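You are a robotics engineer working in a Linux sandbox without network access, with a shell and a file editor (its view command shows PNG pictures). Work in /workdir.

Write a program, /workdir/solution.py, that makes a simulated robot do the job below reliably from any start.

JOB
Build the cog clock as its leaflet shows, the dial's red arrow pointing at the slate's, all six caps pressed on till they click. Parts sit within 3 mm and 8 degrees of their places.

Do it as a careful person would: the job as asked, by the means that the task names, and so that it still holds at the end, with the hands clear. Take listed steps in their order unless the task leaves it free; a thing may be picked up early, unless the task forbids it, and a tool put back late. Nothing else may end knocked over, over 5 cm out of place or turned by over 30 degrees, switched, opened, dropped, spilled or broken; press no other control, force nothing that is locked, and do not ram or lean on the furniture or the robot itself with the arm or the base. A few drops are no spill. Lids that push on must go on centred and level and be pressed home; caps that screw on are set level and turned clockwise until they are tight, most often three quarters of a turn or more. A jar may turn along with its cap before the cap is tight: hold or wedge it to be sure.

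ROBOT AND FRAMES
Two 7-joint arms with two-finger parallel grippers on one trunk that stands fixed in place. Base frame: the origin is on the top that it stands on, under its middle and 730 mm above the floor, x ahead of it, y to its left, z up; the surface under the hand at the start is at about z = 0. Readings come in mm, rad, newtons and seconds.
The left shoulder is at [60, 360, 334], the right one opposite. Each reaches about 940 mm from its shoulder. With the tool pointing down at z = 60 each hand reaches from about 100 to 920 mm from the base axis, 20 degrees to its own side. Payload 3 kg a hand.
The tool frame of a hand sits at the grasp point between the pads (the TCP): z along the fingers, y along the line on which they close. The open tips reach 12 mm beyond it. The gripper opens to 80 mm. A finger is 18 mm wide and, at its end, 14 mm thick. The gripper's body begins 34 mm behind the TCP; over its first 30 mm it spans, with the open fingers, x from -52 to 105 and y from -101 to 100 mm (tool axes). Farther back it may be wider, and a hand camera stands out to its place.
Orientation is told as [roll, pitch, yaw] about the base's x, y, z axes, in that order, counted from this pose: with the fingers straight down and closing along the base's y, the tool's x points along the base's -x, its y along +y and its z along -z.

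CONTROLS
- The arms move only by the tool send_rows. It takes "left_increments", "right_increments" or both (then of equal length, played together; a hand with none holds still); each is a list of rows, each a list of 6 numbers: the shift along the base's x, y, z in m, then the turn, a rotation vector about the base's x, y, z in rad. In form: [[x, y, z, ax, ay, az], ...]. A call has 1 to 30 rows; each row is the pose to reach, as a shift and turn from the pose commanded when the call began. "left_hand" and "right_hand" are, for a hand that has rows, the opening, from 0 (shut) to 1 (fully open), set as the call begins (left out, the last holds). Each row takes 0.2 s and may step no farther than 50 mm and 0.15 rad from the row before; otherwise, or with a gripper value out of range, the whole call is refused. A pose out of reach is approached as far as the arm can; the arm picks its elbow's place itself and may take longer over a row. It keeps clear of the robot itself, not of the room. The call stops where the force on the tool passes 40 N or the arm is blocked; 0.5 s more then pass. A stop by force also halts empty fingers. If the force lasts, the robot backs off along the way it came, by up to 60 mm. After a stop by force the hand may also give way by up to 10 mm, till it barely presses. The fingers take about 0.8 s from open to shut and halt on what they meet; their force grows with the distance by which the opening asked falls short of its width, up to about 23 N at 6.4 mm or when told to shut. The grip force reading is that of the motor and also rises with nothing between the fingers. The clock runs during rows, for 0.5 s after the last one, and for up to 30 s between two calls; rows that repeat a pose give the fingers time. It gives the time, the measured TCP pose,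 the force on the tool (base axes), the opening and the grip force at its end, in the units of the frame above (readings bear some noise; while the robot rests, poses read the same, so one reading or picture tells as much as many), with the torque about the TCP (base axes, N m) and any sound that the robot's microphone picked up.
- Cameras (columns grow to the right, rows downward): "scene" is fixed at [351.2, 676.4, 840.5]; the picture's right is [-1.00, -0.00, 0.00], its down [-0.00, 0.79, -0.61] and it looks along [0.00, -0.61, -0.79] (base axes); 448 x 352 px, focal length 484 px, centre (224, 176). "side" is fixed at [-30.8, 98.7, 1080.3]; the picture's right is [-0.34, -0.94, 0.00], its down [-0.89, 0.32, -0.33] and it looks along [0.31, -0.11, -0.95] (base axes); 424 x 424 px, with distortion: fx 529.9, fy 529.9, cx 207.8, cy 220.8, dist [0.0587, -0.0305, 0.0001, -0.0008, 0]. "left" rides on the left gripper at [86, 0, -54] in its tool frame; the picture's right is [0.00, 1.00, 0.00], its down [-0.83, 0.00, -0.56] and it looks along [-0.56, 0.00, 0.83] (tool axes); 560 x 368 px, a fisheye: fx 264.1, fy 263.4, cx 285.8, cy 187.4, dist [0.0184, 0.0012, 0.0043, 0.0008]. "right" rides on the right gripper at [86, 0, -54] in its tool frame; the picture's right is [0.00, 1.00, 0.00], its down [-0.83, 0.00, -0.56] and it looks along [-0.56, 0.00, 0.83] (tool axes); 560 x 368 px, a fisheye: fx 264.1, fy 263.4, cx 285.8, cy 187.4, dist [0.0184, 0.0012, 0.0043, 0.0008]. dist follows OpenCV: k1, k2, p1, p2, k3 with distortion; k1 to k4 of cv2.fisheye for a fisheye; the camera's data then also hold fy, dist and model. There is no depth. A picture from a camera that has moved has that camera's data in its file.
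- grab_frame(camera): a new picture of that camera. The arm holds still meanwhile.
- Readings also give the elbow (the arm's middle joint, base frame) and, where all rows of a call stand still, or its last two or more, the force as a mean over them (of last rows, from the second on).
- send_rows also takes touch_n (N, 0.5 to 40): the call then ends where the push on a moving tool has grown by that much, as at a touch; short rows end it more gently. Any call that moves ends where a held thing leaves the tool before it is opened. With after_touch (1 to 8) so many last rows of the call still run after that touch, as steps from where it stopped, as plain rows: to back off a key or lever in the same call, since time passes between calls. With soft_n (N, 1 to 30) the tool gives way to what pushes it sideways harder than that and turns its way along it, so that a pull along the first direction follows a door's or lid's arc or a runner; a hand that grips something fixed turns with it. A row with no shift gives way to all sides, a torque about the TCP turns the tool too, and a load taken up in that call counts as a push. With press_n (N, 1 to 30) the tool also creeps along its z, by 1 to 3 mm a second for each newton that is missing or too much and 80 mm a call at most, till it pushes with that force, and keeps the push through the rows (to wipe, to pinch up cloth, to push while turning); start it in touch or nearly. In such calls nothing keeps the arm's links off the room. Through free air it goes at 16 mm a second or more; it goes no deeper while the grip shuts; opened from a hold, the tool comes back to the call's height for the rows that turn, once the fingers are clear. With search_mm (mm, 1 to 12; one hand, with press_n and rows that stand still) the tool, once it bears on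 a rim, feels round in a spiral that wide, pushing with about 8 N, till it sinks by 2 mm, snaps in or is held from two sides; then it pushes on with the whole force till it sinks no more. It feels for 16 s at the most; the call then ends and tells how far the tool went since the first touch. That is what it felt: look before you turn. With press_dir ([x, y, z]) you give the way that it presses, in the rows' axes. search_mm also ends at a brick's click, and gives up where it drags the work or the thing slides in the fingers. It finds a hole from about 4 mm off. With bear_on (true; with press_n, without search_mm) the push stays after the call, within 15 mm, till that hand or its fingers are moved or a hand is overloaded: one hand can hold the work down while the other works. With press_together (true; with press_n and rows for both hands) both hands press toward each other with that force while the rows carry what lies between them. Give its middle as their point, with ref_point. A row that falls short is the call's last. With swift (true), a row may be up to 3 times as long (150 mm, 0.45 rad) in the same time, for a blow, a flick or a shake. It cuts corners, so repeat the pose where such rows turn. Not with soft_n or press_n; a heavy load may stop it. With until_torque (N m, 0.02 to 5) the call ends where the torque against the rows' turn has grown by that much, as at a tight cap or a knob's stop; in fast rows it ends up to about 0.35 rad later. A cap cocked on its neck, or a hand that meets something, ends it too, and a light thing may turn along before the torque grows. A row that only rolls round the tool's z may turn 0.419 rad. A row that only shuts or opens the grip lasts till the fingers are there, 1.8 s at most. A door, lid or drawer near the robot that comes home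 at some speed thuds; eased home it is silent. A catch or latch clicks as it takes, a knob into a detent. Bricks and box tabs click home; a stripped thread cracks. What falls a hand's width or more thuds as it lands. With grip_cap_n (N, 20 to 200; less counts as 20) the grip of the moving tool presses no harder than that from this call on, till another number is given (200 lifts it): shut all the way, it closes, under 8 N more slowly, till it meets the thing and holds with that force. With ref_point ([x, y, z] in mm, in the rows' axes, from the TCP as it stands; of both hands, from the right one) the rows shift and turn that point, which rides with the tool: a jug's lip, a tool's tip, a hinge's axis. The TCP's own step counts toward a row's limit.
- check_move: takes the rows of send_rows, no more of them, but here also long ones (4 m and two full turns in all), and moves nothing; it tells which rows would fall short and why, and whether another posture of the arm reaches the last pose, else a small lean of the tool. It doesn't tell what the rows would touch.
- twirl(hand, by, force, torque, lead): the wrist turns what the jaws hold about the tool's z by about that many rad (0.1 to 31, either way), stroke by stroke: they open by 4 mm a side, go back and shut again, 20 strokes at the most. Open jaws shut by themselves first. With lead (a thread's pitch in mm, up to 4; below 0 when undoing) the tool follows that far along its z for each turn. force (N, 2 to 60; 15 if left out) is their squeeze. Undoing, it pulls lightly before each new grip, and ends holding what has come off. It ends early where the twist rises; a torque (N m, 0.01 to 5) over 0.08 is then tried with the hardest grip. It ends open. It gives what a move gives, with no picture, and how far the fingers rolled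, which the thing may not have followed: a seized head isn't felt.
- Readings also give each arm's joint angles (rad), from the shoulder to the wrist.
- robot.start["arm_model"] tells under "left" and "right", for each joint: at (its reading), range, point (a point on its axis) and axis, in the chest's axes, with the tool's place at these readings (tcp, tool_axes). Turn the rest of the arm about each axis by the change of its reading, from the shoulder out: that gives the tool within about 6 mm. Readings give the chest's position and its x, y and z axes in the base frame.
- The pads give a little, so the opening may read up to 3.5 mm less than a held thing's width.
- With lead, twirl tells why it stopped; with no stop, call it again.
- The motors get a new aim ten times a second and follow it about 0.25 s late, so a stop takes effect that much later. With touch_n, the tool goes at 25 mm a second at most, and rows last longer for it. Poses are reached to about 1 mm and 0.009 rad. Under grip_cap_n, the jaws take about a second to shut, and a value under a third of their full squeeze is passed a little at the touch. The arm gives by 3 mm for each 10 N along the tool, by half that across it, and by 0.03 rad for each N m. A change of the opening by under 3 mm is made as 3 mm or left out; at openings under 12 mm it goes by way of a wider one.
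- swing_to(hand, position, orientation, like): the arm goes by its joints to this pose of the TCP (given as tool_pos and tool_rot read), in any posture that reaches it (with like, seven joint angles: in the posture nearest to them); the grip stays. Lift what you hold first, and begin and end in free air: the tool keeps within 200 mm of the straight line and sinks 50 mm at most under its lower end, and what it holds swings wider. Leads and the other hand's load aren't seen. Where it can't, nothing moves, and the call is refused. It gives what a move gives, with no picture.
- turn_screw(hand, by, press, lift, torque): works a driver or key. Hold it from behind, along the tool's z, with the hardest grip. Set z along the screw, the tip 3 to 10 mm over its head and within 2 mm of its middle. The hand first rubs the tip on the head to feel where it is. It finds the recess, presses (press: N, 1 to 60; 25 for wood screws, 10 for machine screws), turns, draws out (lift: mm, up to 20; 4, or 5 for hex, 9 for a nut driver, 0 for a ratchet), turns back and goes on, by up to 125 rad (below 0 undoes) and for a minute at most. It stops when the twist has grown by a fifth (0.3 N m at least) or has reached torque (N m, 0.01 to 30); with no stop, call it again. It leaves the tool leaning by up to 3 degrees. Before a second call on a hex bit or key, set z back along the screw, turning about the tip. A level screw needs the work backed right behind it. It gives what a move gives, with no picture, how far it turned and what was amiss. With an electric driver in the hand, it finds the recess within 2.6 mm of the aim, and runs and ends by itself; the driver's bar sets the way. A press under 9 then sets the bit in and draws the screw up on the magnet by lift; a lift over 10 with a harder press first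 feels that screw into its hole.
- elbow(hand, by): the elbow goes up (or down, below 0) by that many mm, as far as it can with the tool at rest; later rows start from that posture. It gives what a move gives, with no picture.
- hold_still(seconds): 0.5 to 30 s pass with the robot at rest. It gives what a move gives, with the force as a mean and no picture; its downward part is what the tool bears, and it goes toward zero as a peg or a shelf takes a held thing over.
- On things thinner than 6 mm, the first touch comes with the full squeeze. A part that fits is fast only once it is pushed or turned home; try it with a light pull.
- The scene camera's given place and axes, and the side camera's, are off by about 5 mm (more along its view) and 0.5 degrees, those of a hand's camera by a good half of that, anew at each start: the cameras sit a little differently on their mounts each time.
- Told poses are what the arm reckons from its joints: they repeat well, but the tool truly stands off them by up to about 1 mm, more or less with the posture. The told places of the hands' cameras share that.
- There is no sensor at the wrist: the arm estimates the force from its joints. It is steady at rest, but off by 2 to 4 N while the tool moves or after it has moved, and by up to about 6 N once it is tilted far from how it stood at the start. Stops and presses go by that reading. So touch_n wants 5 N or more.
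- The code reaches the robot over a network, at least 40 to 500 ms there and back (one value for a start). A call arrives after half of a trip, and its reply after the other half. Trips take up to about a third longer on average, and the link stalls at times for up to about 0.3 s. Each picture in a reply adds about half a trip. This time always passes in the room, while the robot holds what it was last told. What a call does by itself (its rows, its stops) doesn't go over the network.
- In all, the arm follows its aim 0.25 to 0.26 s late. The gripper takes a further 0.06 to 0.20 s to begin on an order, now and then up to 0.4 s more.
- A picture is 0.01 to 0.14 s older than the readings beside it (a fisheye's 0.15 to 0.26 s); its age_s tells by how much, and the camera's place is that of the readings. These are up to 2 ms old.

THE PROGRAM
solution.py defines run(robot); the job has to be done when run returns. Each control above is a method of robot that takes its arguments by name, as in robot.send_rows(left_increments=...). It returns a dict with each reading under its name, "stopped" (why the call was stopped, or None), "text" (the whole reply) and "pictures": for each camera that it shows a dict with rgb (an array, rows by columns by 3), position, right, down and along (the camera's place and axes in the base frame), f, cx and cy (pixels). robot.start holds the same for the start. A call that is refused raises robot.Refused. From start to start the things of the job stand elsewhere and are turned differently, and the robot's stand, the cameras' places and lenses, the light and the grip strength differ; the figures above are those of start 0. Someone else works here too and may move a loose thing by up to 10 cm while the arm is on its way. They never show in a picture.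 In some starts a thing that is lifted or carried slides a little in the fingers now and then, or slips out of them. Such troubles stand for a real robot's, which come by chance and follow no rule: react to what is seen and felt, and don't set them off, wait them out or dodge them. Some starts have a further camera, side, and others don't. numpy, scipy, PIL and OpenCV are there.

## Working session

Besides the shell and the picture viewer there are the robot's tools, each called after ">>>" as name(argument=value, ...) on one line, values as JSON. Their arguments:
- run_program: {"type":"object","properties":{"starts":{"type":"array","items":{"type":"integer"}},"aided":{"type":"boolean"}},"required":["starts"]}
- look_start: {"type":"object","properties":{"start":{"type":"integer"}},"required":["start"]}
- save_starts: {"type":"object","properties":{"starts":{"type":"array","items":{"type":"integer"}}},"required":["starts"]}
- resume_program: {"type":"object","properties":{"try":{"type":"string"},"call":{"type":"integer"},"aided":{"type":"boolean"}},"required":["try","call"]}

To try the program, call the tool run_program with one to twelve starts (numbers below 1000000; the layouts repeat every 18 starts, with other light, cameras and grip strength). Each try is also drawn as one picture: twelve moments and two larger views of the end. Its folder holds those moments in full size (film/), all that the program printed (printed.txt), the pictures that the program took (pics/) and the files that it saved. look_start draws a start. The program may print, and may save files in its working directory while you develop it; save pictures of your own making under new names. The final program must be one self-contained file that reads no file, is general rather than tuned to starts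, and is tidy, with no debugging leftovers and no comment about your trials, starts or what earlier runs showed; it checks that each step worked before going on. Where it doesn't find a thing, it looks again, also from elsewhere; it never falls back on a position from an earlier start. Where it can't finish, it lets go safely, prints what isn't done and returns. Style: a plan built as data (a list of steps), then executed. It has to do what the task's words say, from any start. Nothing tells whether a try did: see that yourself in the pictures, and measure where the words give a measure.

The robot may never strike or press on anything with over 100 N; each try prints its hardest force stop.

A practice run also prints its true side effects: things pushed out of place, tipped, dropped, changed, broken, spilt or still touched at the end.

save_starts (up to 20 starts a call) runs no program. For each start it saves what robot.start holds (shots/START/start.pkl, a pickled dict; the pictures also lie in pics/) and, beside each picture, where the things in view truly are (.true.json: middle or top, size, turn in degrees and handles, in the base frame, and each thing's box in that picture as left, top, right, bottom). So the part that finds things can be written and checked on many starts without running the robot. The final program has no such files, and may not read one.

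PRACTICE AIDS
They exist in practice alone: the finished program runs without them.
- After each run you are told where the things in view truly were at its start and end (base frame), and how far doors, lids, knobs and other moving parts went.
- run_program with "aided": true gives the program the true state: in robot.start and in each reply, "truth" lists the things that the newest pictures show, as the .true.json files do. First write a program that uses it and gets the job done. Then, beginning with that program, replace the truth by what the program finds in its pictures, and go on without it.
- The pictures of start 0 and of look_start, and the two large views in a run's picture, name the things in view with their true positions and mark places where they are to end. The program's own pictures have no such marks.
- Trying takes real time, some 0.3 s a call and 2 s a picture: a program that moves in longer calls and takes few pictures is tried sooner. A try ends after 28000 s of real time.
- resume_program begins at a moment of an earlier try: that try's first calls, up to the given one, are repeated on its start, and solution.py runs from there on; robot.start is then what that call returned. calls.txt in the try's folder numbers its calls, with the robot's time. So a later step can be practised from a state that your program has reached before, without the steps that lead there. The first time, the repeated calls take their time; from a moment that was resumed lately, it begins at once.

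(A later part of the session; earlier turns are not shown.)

```bash
cd /workdir && cat dev/src/40_linkage.py dev/src/50_scene.py
```

```text
# ---------------------------------------------------------------- the arms

SIDES = {"left": 1, "right": -1}
CLICK = "snap"
SHUT = 5.0


class Linkage:
    """The joints of one arm. Methods take a stack of postures, one row of seven angles each."""

    REST = np.array([0, 0.2, 0, 2.3, 0, 0.65, 0])
    RADII = np.array([58, 58, 62, 50, 58, 52, 58, 50])

    def __init__(self, model, chest):
        self.zero, self.limits = np.array(model["at"]), np.array(model["range"])
        self.points, self.axes = chest @ model["point"], unit(np.array(model["axis"])) @ chest.rot.T
        self.tool = chest @ Pose(model["tcp"], Rotation.from_matrix(np.array(model["tool_axes"]).T).as_matrix())

    def chain(self, postures):
        """The joints' points and axes, and the tool's position and rotation."""
        rot, shift = np.tile(np.eye(3), (len(postures), 1, 1)), np.zeros((len(postures), 3))
        points, axes = [], []
        for point, axis, change in zip(self.points, self.axes, (postures - self.zero).T):
            points.append(rot @ point + shift)
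            axes.append(rot @ axis)
            rot = rot @ Rotation.from_rotvec(np.outer(change, axis)).as_matrix()
            shift = points[-1] - rot @ point
        return np.stack(points, 1), np.stack(axes, 1), rot @ self.tool.pos + shift, rot @ self.tool.rot

    def poses(self, postures):
        return [Pose(*pair) for pair in zip(*self.chain(postures)[2:])]

    def solve(self, poses):
        """Elbow-up postures for the tool poses, and how far each stays from the joints' limits (below 0: out of reach)."""
        pos, rot = np.array([p.pos for p in poses]), np.array([p.rot for p in poses])
        wrist = pos - 207 * rot[:, :, 2] - self.points[0]
        postures = np.tile(self.REST, (len(poses), 1))
        postures[:, 0] = np.sign(self.axes[0, 2]) * np.arctan2(wrist[:, 1], wrist[:, 0])
        _, axes, _, now = self.chain(postures)
        twist = (Rotation.from_matrix(rot @ now.transpose(0, 2, 1)).as_rotvec() * axes[:, 6]).sum(1)
        middle = self.limits[6].mean()
        postures[:, 6] = middle + wrap(twist - middle, 2 * np.pi)
        for round_ in range(25):
            points, axes, tip, now = self.chain(postures)
            error = np.c_[(pos - tip) / 300, Rotation.from_matrix(rot @ now.transpose(0, 2, 1)).as_rotvec()]
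            slope = np.concatenate([np.cross(axes, tip[:, None] - points) / 300, axes], 2)
            inverse = slope @ np.linalg.inv(slope.transpose(0, 2, 1) @ slope + 2e-3 * np.eye(6))
            bias = -0.3 * postures * [0, 0, round_ < 18, 0, 0, 0, 0]
            step = bias + np.einsum("nij,nj->ni", inverse, error - np.einsum("nij,ni->nj", slope, bias))
            postures = np.clip(postures + np.clip(step, -0.4, 0.4), *self.limits.T)
        return postures, np.where(np.linalg.norm(error, axis=1) < 0.005, self.slack(postures), -1)

    def slack(self, postures):
        return np.minimum(postures - self.limits[:, 0], self.limits[:, 1] - postures).min(axis=1)

    def balls(self, postures):
        """The centres of balls of RADII that cover the arm from the elbow to the hand."""
        points, axes, tip, rot = self.chain(postures)
        elbow, wrist, hinge, aside, ahead = points[:, 3], points[:, 5], axes[:, 3], axes[:, 5], rot[:, :, 2]
        forearm = axes[:, 4] * ((elbow - wrist) * axes[:, 4]).sum(axis=1, keepdims=True)
        return np.stack([elbow - 55 * hinge, elbow + 55 * hinge, wrist + 0.68 * forearm, wrist + 0.33 * forearm + 60 * aside,
                         wrist, wrist + 80 * aside, tip - 235 * ahead, tip - 150 * ahead], 1)


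def in_steps(start, poses, shift, degrees):
    """The way from the start through the poses, in steps no longer than given."""
    steps = []
    for before, pose in zip([start, *poses], poses):
        count = int(max(np.divide(before.gap(pose), (shift, degrees))) + 0.999)
        steps += [before.toward(pose, (i + 1) / count) for i in range(count)]
    return steps


class Arm:
    """One arm with its hand and camera.

    The aim is the pose last commanded, the load is in the tool's frame, and the retreat is the way out of a tight place.
    """

    def __init__(self, robot, side):
        self.robot, self.side, start = robot, side, robot.start
        self.linkage = Linkage(start["arm_model"][side], Pose(start["chest position"], np.transpose(start["chest axes"])))
        self.load, self.retreat, self.sounds = None, [], ""
        self.mount, self.board_tint = None, np.zeros(2, np.float32)
        self.note(start)

    def note(self, reply):
        lean = Rotation.from_euler("xyz", reply[self.side + "_tool_rot"]).as_matrix()
        self.aim = self.pose = Pose(reply[self.side + "_tool_pos"], lean @ TOOL_DOWN)
        self.posture, self.opening = np.array(reply[self.side + "_joint angles"]), reply[self.side + "_gripper_width"]
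        self.sounds += reply.get("text", "").partition("heard")[2].partition("\n")[0]
        if self.load and self.opening < SHUT:
            part, self.load = self.load.carried(self.pose), None
            raise Slip(part)

    def rows(self, poses):
        rows, before = [], np.zeros(3)
        for pose in poses:
            spin = rotvec(pose.rot @ self.aim.rot.T)
            before = min(spin, spin - 2 * np.pi * unit(spin), key=lambda choice: np.linalg.norm(choice - before))
            rows.append(np.r_[(pose.pos - self.aim.pos) / 1000, before].tolist())
        return {self.side + "_increments": rows}

    def reaches(self, poses):
        """The robot's own word on whether the arm can pass through the poses."""
        picks = np.unique(np.linspace(0, len(poses) - 1, 30).round().astype(int))
        try:
            return "fall short" not in self.robot.check_move(**self.rows([poses[i] for i in picks]))["text"]
        except self.robot.Refused:
            return False

    def send(self, poses, **options):
        """Sends one call of rows. Tells whether the hand got to the last pose."""
        try:
            reply = self.robot.send_rows(**self.rows(poses), **options)
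        except self.robot.Refused as refusal:
            raise Trouble(f"a move of the {self.side} arm was refused: {refusal}") from None
        self.note(reply)
        if not reply["stopped"] and self.pose.near(poses[-1], 2.5, 1.5):
            self.aim = poses[-1].toward(self.pose, 0.5)
        return not reply["stopped"] and self.pose.near(poses[-1], 6, 3)

    def move(self, poses, stride=40.0, **options):
        """Moves through the poses. Tells whether the way was free."""
        for _ in range(20):
            steps = in_steps(self.aim, poses, stride, 7.5) + poses[-1:]
            if not self.send(steps[:30], **options):
                return False
            if not (poses := steps[30:]):
                return True
        return False

    def follow(self, *ways):
        for way in ways:
            if not all(self.aim.near(pose, 1, 0.5) for pose in way) and not self.move(way):
                raise Trouble(f"the {self.side} arm was stopped on its way")

    def settle(self, pose):
        """Goes to the pose, and makes up for what the joints fall short by."""
        self.move([pose], stride=10)
        for _ in range(2):
            if np.linalg.norm((self.pose.pos - pose.pos)[:2]) > 0.25:
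                self.aim = self.pose
                self.send([pose] * 2)

    def sink(self, height, force, stride):
        """Lowers the hand to the height, or till it meets the force. Returns how far above that height it ends."""
        self.move([Pose([*self.aim.pos[:2], height], self.aim.rot)], stride, touch_n=force)
        return self.pose.pos[2] - height

    def lift(self, height):
        """Raises the hand to the height, or as near to it as the joints go freely."""
        way = in_steps(self.aim, [Pose([*self.aim.pos[:2], height], self.aim.rot)], 2, 90)
        if free := way and list(compress(way, np.cumprod(self.linkage.solve(way)[1] > 0.005))):
            self.move(free[-1:], stride=12)

    def swing_to(self, pose):
        """Goes by the joints, through free air, to the pose with the elbow up. Tells whether the robot would."""
        lean = Rotation.from_matrix(pose.rot @ TOOL_DOWN).as_euler("xyz")
        like = self.linkage.solve([pose])[0][0]
        try:
            reply = self.robot.swing_to(hand=self.side, position=pose.pos.tolist(), orientation=lean.tolist(), like=like.tolist())
        except self.robot.Refused:
            return False
        self.note(reply)
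        if reply["stopped"]:
            raise Trouble(f"the {self.side} arm was stopped on its way")
        return True

    def grip(self, opening):
        self.send([self.aim] * 3, **{self.side + "_hand": opening / 80})

    def let_go(self, opening):
        self.load = None
        self.grip(opening)

    def look(self):
        picture = self.robot.grab_frame(camera=self.side)["pictures"][self.side]
        self.mount = self.mount or find_mount(picture, self.opening)
        view = View(picture, self.opening, self.mount)
        view.tint -= self.board_tint
        return view


# ---------------------------------------------------------------- finding things

LEAFLET_LEAN, LEAFLET_TOP = 63.0, 270.0
POST = [(solid, Pose()) for solid in [
    Shape().prism(circle(52, 12), 0, 60).solids[0], Solid.box([-130, -34, 60], [78, 34, 145]), Solid.box([-28, -28, 60], [28, 28, 600])]]
PEDESTALS = [(Shape().prism(outline, 0, top).solids[0], Pose([60, y, 0])) for y in (360, -360) for outline, top in [
    (circle(70, 12), 420), ([(-160, -62), (5, -94), (25, -60), (25, 60), (5, 94), (-160, 62)], 22),
    ([(-150, -58), (0, -70), (0, 70), (-150, 58)], 120)]]
ROBOT_BLOCKERS = POST + PEDESTALS


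class Grid:
    """A level raster of cells about a pose."""

    def __init__(self, frame, low, high, cell):
        self.frame, self.cell = frame, cell
        self.xs, self.ys = (np.arange(a, b, cell) for a, b in zip(low, high))
        self.points = frame @ np.dstack([*np.meshgrid(self.xs, self.ys, indexing="ij"), np.zeros((len(self.xs), len(self.ys)))])

    def at_height(self, z):
        return self.points * [1, 1, 0] + np.multiply.outer(z, Z)

    def near(self, point, radius):
        return np.linalg.norm((self.points - point)[..., :2], axis=-1) < radius


def rectified(view, points):
    """The tint and light that a view shows at points, and a weight that grows with its sharpness there."""
    pixels, offset = view.project(points), view.pose.pos - points
    sharpness = np.maximum(2e4 * offset[..., 2] / np.linalg.norm(offset, axis=-1) ** 3, 0)
    seen = (sample(np.float32(view.unhidden()), pixels) > 0.99) & view.in_frame(pixels)
    return sample(np.float32(np.dstack([view.tint, view.light])), pixels), seen * sharpness ** 4


def blend(layers):
    """The weighted mean of layers of values; 0 where none has weight."""
    return sum(np.atleast_3d(values) * weight[..., None] for values, weight in layers) / (sum(weight for _, weight in layers)[..., None] + 1e-20)


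def standing_out(colours, usable, step):
    """How each cell differs from those around it. Edges that run along the raster, as the board's do, don't count."""
    known, contrasts = np.where(usable[..., None], colours, np.float32(np.nan)), []
    for axis in (0, 1):
        row = np.sort(np.stack([np.roll(known, k * step, axis) for k in range(-5, 6)], axis=-1))
        middle = np.maximum(np.isfinite(row).sum(axis=-1, keepdims=True) - 1, 0) // 2
        change = np.nan_to_num(known - np.take_along_axis(row, middle, -1)[..., 0])
        contrasts.append(np.dstack([change[..., :2] / 0.085, change[..., 2] / np.where(change[..., 2] > 0, 0.25, 0.7)]))
    first = np.linalg.norm(contrasts[0], axis=2) < np.linalg.norm(contrasts[1], axis=2)
    return np.clip(np.where(first[..., None], *contrasts), -3, 3)


def rim_match(kind, tint, usable, cell):
    """For each cell of a raster: how well the rim of a wheel or dial around it shows, with none of its colour beyond."""
    size = int(55 / cell)
    r = cell * np.hypot(*np.ogrid[-size:size + 1, -size:size + 1]) - kind.reach
    ring, halo = np.abs(r + 5) < 2, np.abs(r - 5) < 2
    return cv2.filter2D(np.float32(usable * kind.colour.likeness(tint)), -1, np.float32(ring / ring.sum() - 0.8 * halo / halo.sum()))


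def arrow_redness(slate, views):
    """How red the views show the reddest spot about where the arrow of a slate at this pose would be."""
    points = Grid(slate, (-14, 58), (15, 80), 1.0).points
    return cv2.blur(np.float32(blend([rectified(view, points) for view in views])[..., 0]), (5, 5)).max()


def largest(mask):
    _, labels, stats, _ = cv2.connectedComponentsWithStats(np.uint8(mask))
    return labels == 1 + stats[1:, cv2.CC_STAT_AREA].argmax() if len(stats) > 1 else mask


def rectangle_distance(pose, half, points):
    """How far points lie outside a level rectangle; below 0 inside it."""
    beyond = np.abs((pose.inv @ points)[..., :2]) - half
    return np.linalg.norm(np.maximum(beyond, 0), axis=-1) + np.minimum(beyond.max(axis=-1), 0)


@dataclass(eq=False)
class Spot:
    """Something that has not been seen from close by: the kinds that it may be, the room it takes, and how far off it may lie."""
    kinds: list
    middle: np.ndarray
    hull: np.ndarray
    weight: float
    spread: int = 10


@dataclass(eq=False)
class Part:
    """A part whose kind and pose are known."""
    kind: Kind
    pose: Pose
    weight = 1.0

    @property
    def kinds(self):
        return [self.kind]

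    @property
    def middle(self):
        return self.pose @ self.kind.core

    @property
    def hull(self):
        return self.pose @ self.kind.hull

    def carried(self, by):
        return Part(self.kind, by @ self.pose)

    def head_up(self):
        """A spacer is alike at both ends, so the upper one counts as its head."""
        flipped = self.kind.family == "spacer" and self.pose.tilt > 90
        return Part(self.kind, self.pose.turned(turn(self.pose.rot[:, 0], 180), self.middle)) if flipped else self


class Scene:
    """What is known of the board, the slate, the surroundings and the parts."""

    def __init__(self, views):
        self.loose, self.seated, self.slate, self.stale = [], [], None, False
        self.find_board(views)
        self.find_surroundings(views)

    @property
    def built(self):
        return [part.carried(self.slate) for part in self.seated]

    def find_board(self, views):
        grid = Grid(Pose(), (-100, -800), (800, 800), 2.5)
        layers = [rectified(view, grid.at_height(BOARD_TOP)) for view in views]
        share = blend([(np.linalg.norm(colours[..., :2], axis=2) < 0.09, weight) for colours, weight in layers])
        mask = largest(cv2.morphologyEx(np.uint8(share[..., 0] > 0.5), cv2.MORPH_OPEN, np.ones((7, 7))))
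        if mask.sum() * grid.cell ** 2 < 5e4:
            raise Trouble("the board is not in sight")
        centre, size, degrees = cv2.minAreaRect(np.float32(grid.points[mask][:, :2]))
        self.board, self.board_half = Pose([*centre, BOARD_TOP], turn(Z, wrap(degrees, 90))), np.sort(size) / 2
        for axis, sign in [(0, -1), (0, 1), (1, -1), (1, 1)] * 2:
            self.fit_board_side(views, axis, sign)
        beside = (self.board_distance(grid.points) > 15) & (self.board_distance(grid.points) < 70)
        self.table_tint = np.median(blend(layers)[beside & (sum(weight for _, weight in layers) > 0)][:, :2], axis=0)

    def fit_board_side(self, views, axis, sign):
        out, side = sign * np.eye(3)[axis], Shape(6.0)
        middle, along = out * self.board_half[axis], np.eye(3)[1 - axis] * self.board_half[1 - axis]
        side.edge(middle - along, middle + along, Z, out, Shape.SMOOTH)
        ways = freedom([10 * self.board.rot @ out], [2 * Z][axis:])
        moved = self.board.inv @ Fit(side, self.board, views, ways, ROBOT_BLOCKERS).refine(6, 4, 3).pose
        outward = (moved @ middle - middle) @ out
        self.board = self.board @ Pose(out * outward / 2, turn(Z, moved.yaw / 2))
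        self.board_half[axis] += outward / 2

    def find_surroundings(self, views):
        """Measures how far the table reaches to each side, and where the leaflet stands behind the board."""
        grid = Grid(self.board, (-520, -760), (420, 760), 3.0)
        table = np.zeros(grid.points.shape[:2], bool)
        for view in views:
            green = (np.linalg.norm(view.tint - self.table_tint, axis=2) < 0.08) & view.unhidden()
            pixels = view.project(grid.at_height(0))
            table |= (sample(np.float32(green), pixels) > 0.9) & view.in_frame(pixels)
        table = cv2.morphologyEx(np.uint8(table), cv2.MORPH_OPEN, np.ones((3, 3))) > 0
        across = grid.ys[table[np.abs(grid.xs) < self.board_half[0]].mean(axis=0) > 0.3]
        along = grid.xs[table[:, np.abs(grid.ys) < self.board_half[1]].mean(axis=1) > 0.15]
        self.table_low, self.table_high = np.array([along.min(), across.min()]), np.array([along.max(), across.max()])
        behind = grid.xs - self.board_half[0]
        covered = largest((table[(behind > 75) & (behind < 120)].mean(axis=0) < 0.2)[None] & (np.abs(grid.ys) < self.board_half[1] + 60))[0]
        feet = (table[:, covered] * np.where(behind < 75, grid.xs, 0)[:, None]).max(axis=0) + grid.cell
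        slope, foot = siegelslopes(np.maximum(feet, self.board_half[0]), grid.ys[covered])
        self.leaflet = self.board @ Pose([foot, 0, -BOARD_TOP], turn(Z, -np.degrees(np.arctan(slope))))
        self.leaflet_span = grid.ys[covered].min(), grid.ys[covered].max()

    def board_distance(self, points):
        return rectangle_distance(self.board, self.board_half, points)

    def ground(self, points, margin=0.0):
        """The height of the table, the board, the slate or a seated wheel under points."""
        height = np.where(self.board_distance(points) < margin, BOARD_TOP, 0.0)
        if self.slate is not None:
            height[rectangle_distance(self.slate, SLATE_HALF, points) < margin] = SLATE_TOP
        for kind, foot in [(part.kind, self.slate @ part.pose.pos) for part in self.seated if part.kind in DISCS]:
            over = np.linalg.norm((points - foot)[..., :2], axis=-1) < kind.reach + margin
            height[over] = np.maximum(height[over], foot[2] + DISC)
        return height

    def expect(self, part, spread=10):
        """Notes that a part should have come to rest under the place where it was last."""
        drop = Z * (self.ground(part.middle[None])[0] - part.hull[:, 2].min())
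        self.loose.append(Spot([part.kind], part.middle + drop, part.hull + drop, 2.0, spread))

    def blockers(self):
        """What may hide the edges of a part."""
        found = [(Solid.box([*-self.board_half + 1, -BOARD_TOP], [*self.board_half - 1, -1]), self.board), *ROBOT_BLOCKERS]
        if self.slate is not None:
            found.append((Solid.box([*-SLATE_HALF + 3, -12], [*SLATE_HALF - 3, -1]), self.slate))
        return found + [(solid, part.pose) for part in self.built for solid in part.kind.shape.solids]

    def find_slate(self, views):
        """Finds the slate anywhere on the board. Tells whether it was found."""
        grid = Grid(self.board, -self.board_half - 160, self.board_half + 160, 3.0)
        layers = [rectified(view, grid.at_height(SLATE_TOP)) for view in views]
        image = np.float32(blend([(np.where((c[..., 1] > 0.05) & (c[..., 0] < -0.1), 1, -1), weight) for c, weight in layers])[..., 0])
        patch, tries = Grid(Pose(), (-150, -150), (151, 151), grid.cell), []
        for degrees in range(0, 180, 3):
            distance = rectangle_distance(Pose(rot=turn(Z, degrees)), SLATE_HALF, patch.points)
            score = cv2.filter2D(image, -1, np.float32(-np.sign(distance) * (distance > -25) * (distance < 12)))
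            tries.append((score.max(), degrees, grid.at_height(SLATE_TOP).reshape(-1, 3)[score.argmax()]))
        _, degrees, centre = max(tries, key=lambda t: t[0])
        poses = [Pose(centre, self.board.rot @ turn(Z, degrees + half)) for half in (0, 180)]
        pose = max(poses, key=lambda pose: arrow_redness(pose, views) + (self.slate is not None and pose.near(self.slate, 300, 90)))
        fit = Fit(SLATE, pose, views, FLAT, play=1).refine(8, 6, 4, 3, 3).judge()
        if fit.share > 0.28:
            self.slate = fit.pose
        return fit.share > 0.28

    def open_ground(self, points):
        """Which points lie on the table or the board, clear of the slate, the leaflet and the robot."""
        local, paper = (self.board.inv @ points)[..., :2], self.leaflet.inv @ points
        clear = np.all((local > self.table_low + 8) & (local < self.table_high - 8), axis=-1)
        beside = np.maximum(self.leaflet_span[0] - paper[..., 1], paper[..., 1] - self.leaflet_span[1])
        clear &= (paper[..., 0] < -3) | (beside > 10 + paper[..., 0])
        clear &= rectangle_distance(self.slate, SLATE_HALF, points) > 3
        for solid, pose in ROBOT_BLOCKERS:
            clear &= solid.distance(pose.inv @ points) > 2
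        return clear

    def spots(self, views, grid):
        """Places in the grid where something lies, each with the kinds of part that it may be."""
        points = grid.at_height(self.ground(grid.points) + 5)
        free, found = self.open_ground(points), []
        layers = [rectified(view, points) for view in views]
        tint = blend(layers)[..., :2]
        wanted = [kind for kind in DISCS if all(part.kind is not kind for part in self.seated)]
        for kind in sorted(wanted, key=lambda kind: -rim_match(kind, tint, free, grid.cell).max()):
            match = rim_match(kind, tint, free, grid.cell)
            centre = points.reshape(-1, 3)[match.argmax()]
            if match.max() > 0.3:
                found.append(Spot([kind], centre, kind.hull + centre - 5 * Z, 1.0))
                free &= ~grid.near(centre, kind.reach + 8)
        contrast = blend([(standing_out(colours, free & (weight > 0), round(8 / grid.cell)), weight) for colours, weight in layers])
        strength = np.linalg.norm(contrast, axis=2) * free
        count, labels = cv2.connectedComponents(np.uint8(strength > 0.8))
        for label in range(1, count):
            blob = labels == label
            if blob.sum() * grid.cell ** 2 > 40 and strength[blob].max() > 1.1:
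                core = blob & (strength >= np.median(strength[blob]))
                bright = contrast[core][:, 2].mean() > -0.3
                likeness = [kind.colour.likeness(tint[core]).mean() * (kind.colour is not (BLACK if bright else PEARL)) for kind in SMALL]
                if max(likeness) > 0.15:
                    kinds, cells = [kind for kind, like in zip(SMALL, likeness) if like > 0.7 * max(likeness)], points[blob]
                    hull = np.vstack([cells[::2] + Z * (z - 5) for z in np.arange(max(kind.height for kind in kinds), 0, -8)])
                    weight = max(likeness) * min(1, len(cells) * grid.cell ** 2 / 150)
                    found.append(Spot(kinds, points[core].mean(axis=0), hull, weight))
        return found
```

```bash
cd /workdir && cat dev/src/55_recognition.py dev/src/25_catalogue.py dev/src/10_geometry.py dev/dbg.py dev/build.py dev/brief.py
```

```text
# ---------------------------------------------------------------- telling parts and their poses


def resting_turns(kind):
    """The rotations at which the round body of a part may rest on level ground."""
    if kind in DISCS:
        return [turn(Z, yaw) for yaw in np.arange(0, kind.period, 12) if yaw == 0 or kind.family == "wheel"]
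    lying = [turn(Z, yaw) @ turn(X, 90) for yaw in range(0, 360 if kind.family == "cap" else 180, 20)]
    return [np.eye(3), *lying] + [turn(X, 180)] * (kind.family == "cap")


def settled(kind, rot, middle, ground):
    """The pose at which a part, turned so and with its hub over the middle, touches the ground."""
    pose = Pose(middle - rot @ kind.core, rot)
    hull = pose @ kind.hull
    return pose.shifted(Z * np.max(ground(hull) - hull[:, 2]))


def part_fit(kind, pose, views, ways, blockers=(), play=0.8, doubt=0.0):
    return Fit(kind.shape, pose, views, ways, blockers, None if kind.family == "dial" else kind.colour, play, doubt)


def body_fits(scene, kind, spot, views):
    """The best fits of a part without its blade: flat on each level nearby, or leaning on a step between two."""
    middle = spot.middle
    around = middle + np.c_[np.vstack([circle(kind.reach + 6), circle(spot.spread)]), np.zeros(48)]
    levels, uphill = np.unique(scene.ground(around)), (around - middle).T @ scene.ground(around)
    body = replace(kind, shape=hub(kind.hub, kind.height), hull=drum(kind.hub, 0, kind.height)) if kind.family == "hand" else kind
    flat = [(settled(body, rot, middle, lambda _: level), FLAT, 0.02 * (rot[2, 2] < 0.9)) for level in levels for rot in resting_turns(kind)]
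    leans = [turn(np.cross(uphill, Z), degrees) for degrees in ((10, 20) if kind in DISCS else (15, 30, 45)) if len(levels) > 1]
    leaning = [(settled(body, lean @ rot, middle, lambda _: level), FREE, 0.05) for level in levels[:-1] for lean in leans for rot in resting_turns(kind)]
    fits = [part_fit(body, pose, views, ways, scene.blockers(), doubt=doubt).seek(spot.spread) for pose, ways, doubt in flat + leaning]
    return best((fit.refine(4, 3, 3, 2).judge() for fit in best(fits, 12)), 4)


def spun_fits(kind, fit):
    """The best fits of a dial or hand among all its turns about the axis that a fit has found."""
    flips = [np.eye(3)] + [turn(X, 180)] * (kind.family == "hand")
    poses = [fit.pose.turned(fit.pose.rot @ turn(Z, yaw) @ flip @ fit.pose.rot.T, fit.pose @ kind.core) for yaw in range(0, 360, 6) for flip in flips]
    fits = best((part_fit(kind, pose, fit.views[-1:], fit.ways, fit.blockers).judge(2.5) for pose in poses), 3)
    return [part_fit(kind, spun.pose, fit.views, fit.ways, fit.blockers, doubt=fit.doubt).refine(5, 4, 3, 2).judge() for spun in fits]


def convincing(kind, fit):
    return fit.share > (0.27 if kind.colour.dark else 0.38)


def recognise(scene, kinds, spot, views):
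    """The loose part that the views show at the spot, or None."""
    found = []
    for kind in kinds:
        fits = body_fits(scene, kind, spot, views)
        if kind.period == 360:
            fits = [spun for fit in fits[:2] for spun in spun_fits(kind, fit)]
        fits += [part_fit(kind, fit.pose, views, FREE, fit.blockers, doubt=0.05).refine(5, 4, 3, 3, 2, 2).judge() for fit in best(fits, 3)]
        for fit in fits:
            part = Part(kind, fit.pose)
            apart = all(np.linalg.norm(part.middle - other.middle) > 8 for other in scene.built)
            if convincing(kind, fit) and apart and np.min(part.hull[:, 2] - scene.ground(part.hull, -4)) > -4:
                found.append((fit.net, part))
    return max(found, key=lambda entry: entry[0])[1].head_up() if found else None


# ---------------------------------------------------------------- the kit

BOARD_TOP, SLATE_TOP = 12.0, 24.0
SLATE_HALF = np.array([118.0, 85.0])
BORE, DISC, BLADE = 2.8, 3.0, 1.5


@dataclass(frozen=True)
class Colour:
    """The tints that a material shows, measured from the board's: a line from dull to full, and a margin."""
    dull: tuple
    full: tuple
    margin: float
    dark: bool = False

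    def likeness(self, tint):
        span = np.subtract(self.full, self.dull)
        share = np.clip((tint - self.dull) @ span / (span @ span), 0, 1)
        miss = np.linalg.norm(tint - self.dull - share[..., None] * span, axis=-1)
        return 1 / (1 + (miss / self.margin) ** 4)


BRASS = Colour((0.0, -0.3), (0.25, -1.2), 0.13)
COPPER = Colour((0.25, -0.18), (0.8, -0.55), 0.14)
TEAL = Colour((-0.6, 0.03), (-1.6, 0.1), 0.15)
RED = Colour((0.35, 0.03), (1.3, 0.0), 0.14)
TAN = Colour((0.02, -0.17), (0.2, -0.45), 0.11)
STEEL = Colour((-0.14, 0.04), (-0.22, 0.08), 0.09)
PEARL = Colour((-0.1, -0.03), (-0.2, -0.02), 0.08)
CREAM = Colour((-0.13, -0.06), (-0.17, -0.1), 0.09)
BLACK = Colour((-0.12, 0.03), (-0.24, 0.06), 0.11, dark=True)


@dataclass(frozen=True, eq=False)
class Kind:
    """A sort of part. Its frame lies in the middle of its foot, with z along the bore."""
    name: str
    family: str
    colour: Colour
    shape: Shape
    hull: np.ndarray
    height: float
    hub: float
    period: float

    @property
    def core(self):
        return Z * self.height / 2

    @cached_property
    def reach(self):
        return np.linalg.norm(self.hull[:, :2], axis=1).max()

    @property
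    def brim(self):
        """The points of the hull that stand out from the hub."""
        return self.hull[np.linalg.norm(self.hull[:, :2], axis=1) > self.hub + 0.5]


def drum(radius, low, high, spacing=3.0):
    """Points on the side of a cylinder."""
    ring = circle(radius, max(16, round(2 * np.pi * radius / spacing)))
    return np.vstack([np.c_[ring, [z] * len(ring)] for z in np.linspace(low, high, round((high - low) / spacing) + 1)])


def disc(radius):
    return np.vstack([drum(r, 0, DISC) for r in np.arange(radius, 9, -4)])


def hub(radius, height):
    return Shape().prism(circle(radius), 0, height).paint(circle(BORE, 12), height).paint(circle(BORE, 12), 0, -Z)


def wheel(name, colour, diameter, spokes):
    shape, rim, pitch = hub(8, 12), diameter / 2 - 7.5, 2 * np.pi / spokes
    for k in range(spokes):
        arc = np.linspace((k + 1) * pitch - np.arcsin(2 / rim), k * pitch + np.arcsin(2 / rim), round(rim * pitch / 4))
        t, r = np.r_[(k + 0.5) * pitch, arc], np.r_[2 / np.sin(pitch / 2), [rim] * len(arc)]
        shape.prism(np.c_[r * np.cos(t), r * np.sin(t)], 0, DISC, convex=False)
    return Kind(name, "wheel", colour, shape, np.vstack([drum(8, 0, 12), disc(diameter / 2)]), 12, 8, 360 / spokes)


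def dial():
    shape = hub(8, 12).prism(circle(44, 48), 0, DISC).paint(circle(40, 48), DISC, style=Shape.DARK_LINE)
    shape.paint([(-5.8, 13.2), (5.8, 13.2), (0, 24.5)], DISC)
    return Kind("dial", "dial", CREAM, shape, np.vstack([drum(8, 0, 12), disc(44)]), 12, 8, 360)


def spacer(name, colour, height):
    return Kind(name, "spacer", colour, hub(7.9, height), drum(8, 0, height), height, 8, 0)


def cap():
    shape = Shape().stack(circle(8.05), [(1, 0), (1, 7.5), (0.93, 9.2), (0.72, 10.7), (0.41, 11.6), (0.05, 12)])
    return Kind("cap", "cap", PEARL, shape.paint(circle(BORE, 12), 0, -Z), drum(8, 0, 12), 12, 8, 0)


def clock_hand(name, length, width):
    blade = np.array([(-1.6, 5), (1.6, 5), (width / 2, 0.67 * length), (0, length), (-width / 2, 0.67 * length)])
    shape = hub(7.5, 9).prism(blade, 0, BLADE)
    rim = np.vstack([np.linspace(a, b, 9) for a, b in zip(blade[1:], np.roll(blade, -1, axis=0)[1:])])
    hull = np.vstack([drum(7.5, 0, 9), *(np.c_[rim, [z] * len(rim)] for z in (0, BLADE))])
    return Kind(name, "hand", BLACK, shape, hull, 9, 7.5, 360)


KINDS = {kind.name: kind for kind in [
    wheel("big steel wheel", STEEL, 69, 5), wheel("big brass wheel", BRASS, 75, 6), wheel("teal wheel", TEAL, 53, 4),
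    wheel("copper wheel", COPPER, 55, 5), wheel("small brass wheel", BRASS, 45, 3), dial(), cap(),
    spacer("tall spacer", TAN, 30), spacer("middle spacer", RED, 20), spacer("short spacer", BLACK, 10),
    clock_hand("hour hand", 29.3, 9.3), clock_hand("minute hand", 41, 6.9)]}
DISCS = [kind for kind in KINDS.values() if kind.family in ("wheel", "dial")]
SMALL = [kind for kind in KINDS.values() if kind not in DISCS]

# The slate's pins: x, y and height in the slate's frame, whose y points along the red arrow.
PINS = {"centre": (0, 0, 68), "lower right": (62, -34, 20), "upper left": (-64, 30, 20),
        "right": (78, 17, 30), "left": (-76, -24, 30), "upper right": (50, 52, 40)}


def rounded(half, radius):
    corner = circle(radius, 16)
    return np.vstack([corner[np.arange(4 * k, 4 * k + 5) % 16] + (np.array(half) - radius) * sign
                      for k, sign in enumerate([(1, 1), (-1, 1), (-1, -1), (1, -1)])])


def slate_shape():
    shape = Shape(3.0).paint(rounded((111.1, 78.15), 9), 0, style=Shape.LIGHT_LINE).paint([(-8.5, 62.3), (0, 77.5), (8.5, 62.3)], 0)
    for x, y, height in PINS.values():
        for u in circle(2.5, 16):
            faces = [turn(Z, half) @ [*unit(u), 0] for half in (-11.25, 11.25)]
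            shape.edge([x + u[0], y + u[1], 3], [x + u[0], y + u[1], height - 5], *faces, Shape.SMOOTH)
    return shape


SLATE = slate_shape()


from dataclasses import dataclass, replace
from functools import cache, cached_property, partial
from itertools import compress, islice, product

import cv2
import numpy as np
from scipy.spatial.transform import Rotation
from scipy.stats import siegelslopes


class Stuck(Exception):
    """The job can't be finished."""


class Trouble(Exception):
    """A step did not go as planned, and may be tried again."""


class Slip(Trouble):
    """A part left the fingers unbidden."""

    def __init__(self, part):
        super().__init__(f"the {part.kind.name} slipped out of the fingers")
        self.part = part


# ---------------------------------------------------------------- geometry

X, Y, Z = np.eye(3)
TOOL_DOWN = np.diag([-1.0, 1.0, -1.0])


def unit(v):
    return v / (np.linalg.norm(v, axis=-1, keepdims=True) + 1e-12)


def turn(axis, degrees):
    return Rotation.from_rotvec(np.radians(degrees) * unit(np.asarray(axis, float))).as_matrix()


def rotvec(rot):
    return Rotation.from_matrix(rot).as_rotvec()


def angle(u, v):
    return np.degrees(np.arccos(np.clip(unit(u) @ unit(v), -1, 1)))


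def wrap(degrees, period=360):
    return (degrees + period / 2) % period - period / 2


def bearing(v):
    return np.degrees(np.arctan2(v[1], v[0]))


def swing(u, v):
    """The least rotation that takes direction u to direction v."""
    normal = np.cross(u, v)
    return turn(normal if np.linalg.norm(normal) > 1e-9 else X, angle(u, v))


def tool_rot(yaw, pitch=0.0):
    """The tool pointing down, pitched so that its camera rises, and turned about the vertical."""
    return turn(Z, yaw) @ turn(Y, pitch) @ TOOL_DOWN


def circle(radius, sides=24):
    t = np.arange(sides) * 2 * np.pi / sides
    return radius * np.c_[np.cos(t), np.sin(t)]


class Pose:
    """A rigid transform: position in mm and rotation matrix."""

    def __init__(self, pos=(0, 0, 0), rot=np.eye(3)):
        self.pos, self.rot = np.array(pos, float), np.array(rot, float)

    def __matmul__(self, other):
        if isinstance(other, Pose):
            return Pose(self @ other.pos, self.rot @ other.rot)
        return np.asarray(other, float) @ self.rot.T + self.pos

    @property
    def inv(self):
        return Pose(-self.rot.T @ self.pos, self.rot.T)

    @property
    def axis(self):
        return self.rot[:, 2]

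    @property
    def tilt(self):
        return angle(self.axis, Z)

    @property
    def yaw(self):
        return bearing((swing(self.axis, Z) @ self.rot)[:, 0])

    def shifted(self, by):
        return Pose(self.pos + by, self.rot)

    def turned(self, rot, about=None):
        about = self.pos if about is None else about
        return Pose(about + rot @ (self.pos - about), rot @ self.rot)

    def level(self):
        return self.turned(swing(self.axis, Z))

    def toward(self, other, share):
        rot = Rotation.from_rotvec(share * rotvec(other.rot @ self.rot.T)).as_matrix()
        return Pose(self.pos + share * (other.pos - self.pos), rot @ self.rot)

    def gap(self, other):
        """Distance in mm and angle in degrees to another pose."""
        return np.linalg.norm(other.pos - self.pos), np.degrees(np.linalg.norm(rotvec(other.rot @ self.rot.T)))

    def near(self, other, distance, degrees):
        return bool(np.all(np.less(self.gap(other), (distance, degrees))))


def looking(point, rot, at):
    """The pose, turned so, that has the point at the given place in its own frame."""
    return Pose(point - rot @ at, rot)


import time,pickle
LOG=open('log.txt','w')
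def log(*a): print(*a,file=LOG,flush=True)
REC=[]
P=lambda p:(p.pos,p.rot)
def r1(v): return np.round(v,1).tolist()
class Spy:
    def __init__(s,robot): s.r=robot; s.start=robot.start; s.Refused=robot.Refused; s.truth=[]; s.n=0; s.pic=0; s.seen={}; s.touched=set(); s.t=0
    def watch(s):
        for t in s.truth:
            k=t['name']
            if 'cap' in k or 'short' in k or any(n in k for n in s.touched): continue
            if k in s.seen and np.linalg.norm(np.subtract(t['centre'],s.seen[k]))>6: log('  MOVED',s.n,k,s.seen[k],t['centre'],'hand passed at',r1(min((boxes_gaps(hand_boxes(o),(p.inv@s.seen[k])[None])[0] for p,o in TRAIL),default=0)))
            s.seen[k]=t['centre']
    def __getattr__(s,name):
        def call(**k):
            try: o=getattr(s.r,name)(**k)
            except s.Refused as e: s.n+=1; log('  #',s.n,name,'REFUSED',str(e)[:200]); raise
            s.n+=1; s.t=o.get('time',s.t)
            if name=='grab_frame': s.truth=o.get('truth') or []; s.pic+=1; s.watch()
            side='left' if 'left_increments' in k or k.get('hand')=='left' else 'right'
            opts={a:b for a,b in k.items() if 'increments' not in a and a not in('position','orientation','like','press_dir')}
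            if name=='check_move':
                if 'fall short' in o['text']: log('  #',s.n,'check',o['text'][o['text'].index('(row'):][:90].replace('\n',' '))
            elif name!='grab_frame' and (o.get('stopped') or 'heard' in o['text']):
                log('  #',s.n,name,opts,r1(o[side+'_tool_pos']),'F',r1(o[side+'_contact_force']),'w',o[side+'_gripper_width'],(o.get('stopped') or '').split('; the commanded')[0].replace('the force on the tool changed by as much as was asked','touch').split(': ',1)[-1][:150],[l for l in o['text'].split('\n') if 'heard' in l] or '')
            if name=='swing_to' and np.abs(np.subtract(o[side+'_joint angles'],k['like'])).max()>0.35: log('  #',s.n,'swing off',r1(o[side+'_joint angles']),r1(k['like']))
            return o
        return call
_note=Arm.note
TRAIL=[]
def note(arm,reply):
    try: _note(arm,reply)
    finally:
        B=arm.linkage.balls(arm.posture[None])[0]; g=(solids_gap(POST,B)-Linkage.RADII); h=solids_gap(POST,arm.pose@hand_points(27)).min()
        q,sl=arm.linkage.solve([arm.pose]); d=np.linalg.norm(arm.linkage.balls(q)[0][:2].mean(0)-B[:2].mean(0))
        if d>70 and reply.get('time',0)>7 and abs(d-getattr(arm,'dev',0))>25: log('  ELBOW',arm.side,round(d),r1(arm.pose.pos),r1(arm.posture))
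        if d<=70 or abs(d-getattr(arm,'dev',0))>25: arm.dev=d
        if min(g.min(),h)<4: log('  NEAR POST',arm.side,r1(g),r1(h),r1(arm.posture))
Arm.note=note
_send=Arm.send
def send(arm,poses,**k): TRAIL.extend((p,round(arm.opening)) for p in in_steps(arm.aim,poses,10,5)); del TRAIL[:-600]; return _send(arm,poses,**k)
Arm.send=send
Plain=Builder
class Builder(Plain):
    def __init__(s,robot): s.spy=Spy(robot); super().__init__(s.spy)
    def carry_out(s,step):
        log('STEP',s.spy.n,step.part,step.pin,f't {s.spy.t:.0f} cpu {time.process_time():.0f}'); s.step=step
        try: super().carry_out(step)
        except Stuck as e: log('FAILED',e); raise
    def retire(s):
        super().retire(); log('END',s.spy.n,f'p{s.spy.pic} t {s.spy.t:.0f} cpu {time.process_time():.0f}')
    def true(s,kind,mid):
        T=[t for t in s.spy.truth if kind.name in t['name']]
        t=min(T,key=lambda t:np.linalg.norm(mid-t['centre']),default=None)
        return t if t and np.linalg.norm(mid-t['centre'])<25 else None
    def err(s,kind,pose):
        m=pose@((kind.hull.min(0)+kind.hull.max(0))/2); t=s.true(kind,m)
        return f"e{r1(m-t['centre'])} tilt {pose.tilt:.0f}/{t['tilt']} ey {wrap(pose.yaw-t['yaw'],kind.period) if kind.period else 0:.1f}" if t else f"tilt {pose.tilt:.0f}"
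    def examine(s,spot,kinds):
        t=time.process_time(); p=super().examine(spot,kinds)
        log(' examine',s.spy.n,f'p{s.spy.pic}',r1(spot.middle),spot.spread,'->',p and (p.kind.name,r1(p.middle),s.err(p.kind,p.pose)),f'{time.process_time()-t:.0f}s')
        s.rec('examine',s.busy,kinds=[k.name for k in kinds],middle=spot.middle,spread=spot.spread,found=p and (p.kind.name,P(p.pose))); return p
    def take_stock(s):
        super().take_stock(); log(' stock',s.spy.n,len(s.scene.loose),'slate',r1(s.scene.slate.pos),round(s.scene.slate.yaw,1))
    def take(s,part,options):
        t=time.process_time(); options=list(options); s.spy.touched.add(part.kind.name); s.tk=''
        arm=super().take(part,options)
        log(' take',s.spy.n,part.kind.name,len(options),arm and (arm.side,arm.opening,'hub',r1(arm.load.middle),'tilt',round(180-arm.pose.tilt),'yaw',round(bearing(-arm.pose.rot[:,0])),'j',r1(arm.posture[1:4])),s.tk,f'{time.process_time()-t:.0f}s'); return arm
    def debug_take(s,arm,part,fit):
        s.tk=f'p{s.spy.pic} sh{fit.share:.2f} d{r1((fit.pose.pos-part.pose.pos)@arm.pose.rot)[:2]}'; s.rec('take',arm,part=(part.kind.name,P(part.pose)))
        if fit.share<0.3: log('  pre-grasp',s.tk)
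    def put_aside(s,arm):
        load=arm.load; super().put_aside(arm); log(' aside',s.spy.n,r1(s.scene.loose[-1].middle),'tilt',round(load.carried(arm.pose).pose.tilt))
    def debug_load(s,arm,view,firm,slid,fit):
        s.rec('load',arm); k=arm.load.kind; was=view.tool@arm.load.pose
        d=lambda f:f"sh{f.share:.2f} net{f.net:.0f} d{r1((f.pose@k.core-was@k.core)@view.tool.rot)} r{r1(np.degrees(rotvec(f.pose.rot@was.rot.T))@view.tool.rot)[1:]}"
        log('  load',s.spy.n,f'p{s.spy.pic}','firm',d(firm),s.err(k,fit.pose),'| SLID '+d(slid) if fit is slid else f'| {slid.net-firm.net:.0f}')
    def debug_slate(s,view,fit):
        log('  slate',f"sh{fit.share:.2f} d{r1(fit.pose.pos-s.scene.slate.pos)} yaw {fit.pose.yaw:.1f} tilt {fit.pose.tilt:.1f}")
    def debug_brink(s,arm,end,nudge): s.br=(nudge,r1(((arm.pose.pos-end.pos)*(X+Y))@end.rot)[:2])
    def debug_entry(s,arm,end,brink,ok):
        log('  entry',s.spy.n,ok,'nudge,brink',*s.br,'at',r1(((arm.pose.pos-end.pos)*(X+Y))@end.rot)[:2],'depth',r1(brink-arm.pose.pos[2]),arm.side); s.rec('push',arm,ok=ok,end=P(end),at=P(arm.pose))
    def seat(s,arm,step):
        r=super().seat(arm,step); log('  seated',s.spy.n,r1(r),arm.sounds); return r
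    def rec(s,what,arm,**k):
        REC.append(dict(what=what,pic=s.spy.pic,side=arm.side,opening=arm.opening,mount=arm.mount.pos,tint=arm.board_tint,slate=P(s.scene.slate),board=(P(s.scene.board),s.scene.board_half),cams={a.side:(a.mount and a.mount.pos,a.board_tint) for a in s.arms},seated=[(p.kind.name,P(p.pose)) for p in s.scene.seated],load=arm.load and (arm.load.kind.name,P(arm.load.pose)),step=(s.step.part,s.step.pin,s.step.yaw),truth=s.spy.truth,**k)); pickle.dump(REC,open('rec.pkl','wb'))
    def debug_confirm(s,kind,view,seen,fit):
        s.rec('confirm',s.busy)
        log('  confirm',s.spy.n,f'p{s.spy.pic}',f"sh{fit.share:.2f} d{r1(fit.pose.pos-seen.pos)} dyaw {wrap(fit.pose.yaw-seen.yaw):.1f}",s.err(kind,fit.pose))
import glob,sys,re
def build(extra=None,out='/workdir/solution.py',strip=False):
    src='\n\n\n'.join(open(f).read().strip() for f in sorted(glob.glob('/workdir/dev/src/*.py')))
    if strip:
        src=re.sub(r'; log\(.*','',''.join(l for l in src.splitlines(True) if 'self.debug_' not in l))
    for e in extra or (): src+='\n\n\n'+open(e).read()
    open(out,'w').write(src.rstrip()+'\n')
if __name__=='__main__':
    build(out='/workdir/dev/lib.py')
    if sys.argv[1:]==['final']: build(strip=True)
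    elif sys.argv[1:]: build(sys.argv[1:])
import sys,re
# brief.py run [from-call]: the log without the routine lines
for d in sys.argv[1].split(','):
    lo=int(sys.argv[2]) if len(sys.argv)>2 else 0; n=0; checks=0; print('==',d)
    for l in open(f'/workdir/runs/{d}/log.txt'):
        m=re.match(r'\s*(?:# |STEP |[a-z]+ |MOVED )(\d+)',l); n=int(m.group(1)) if m else n
        if n<lo: continue
        w=l.split()
        if w[0]=='#' and w[2]=='check': checks+=1; continue
        if w[0]=='slate' and float(w[1][2:])>0.4: continue
        if w[0]=='load' and 'SLID' not in l and float(w[4][2:])>0.3: continue
        if w[0]=='entry' and w[2]=='True': continue
        if w[0]=='#' and 'touch' in l.split(' w ')[-1] : continue
        if w[0]=='#' and 'snap' in l: continue
        if w[0]=='seated' and abs(float(w[2]))<1.5: continue
        if w[0]=='confirm' and float(w[3][2:])>0.3: continue
        if not lo:
            if w[0]=='examine' and 'None' not in l and 'tilt 0' in l: continue
            if w[0]=='take' and 'None' not in l and w[-1]<'4s' and len(w[-1])<3 and not checks: continue
            if w[0]=='STEP': print(f"[{w[1]} {' '.join(w[2:-4])}]",end=' '); continue
        print((f'({checks} checks)' if checks else '')+re.sub(r"[',]",'',l.rstrip())[:170]); checks=0
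```

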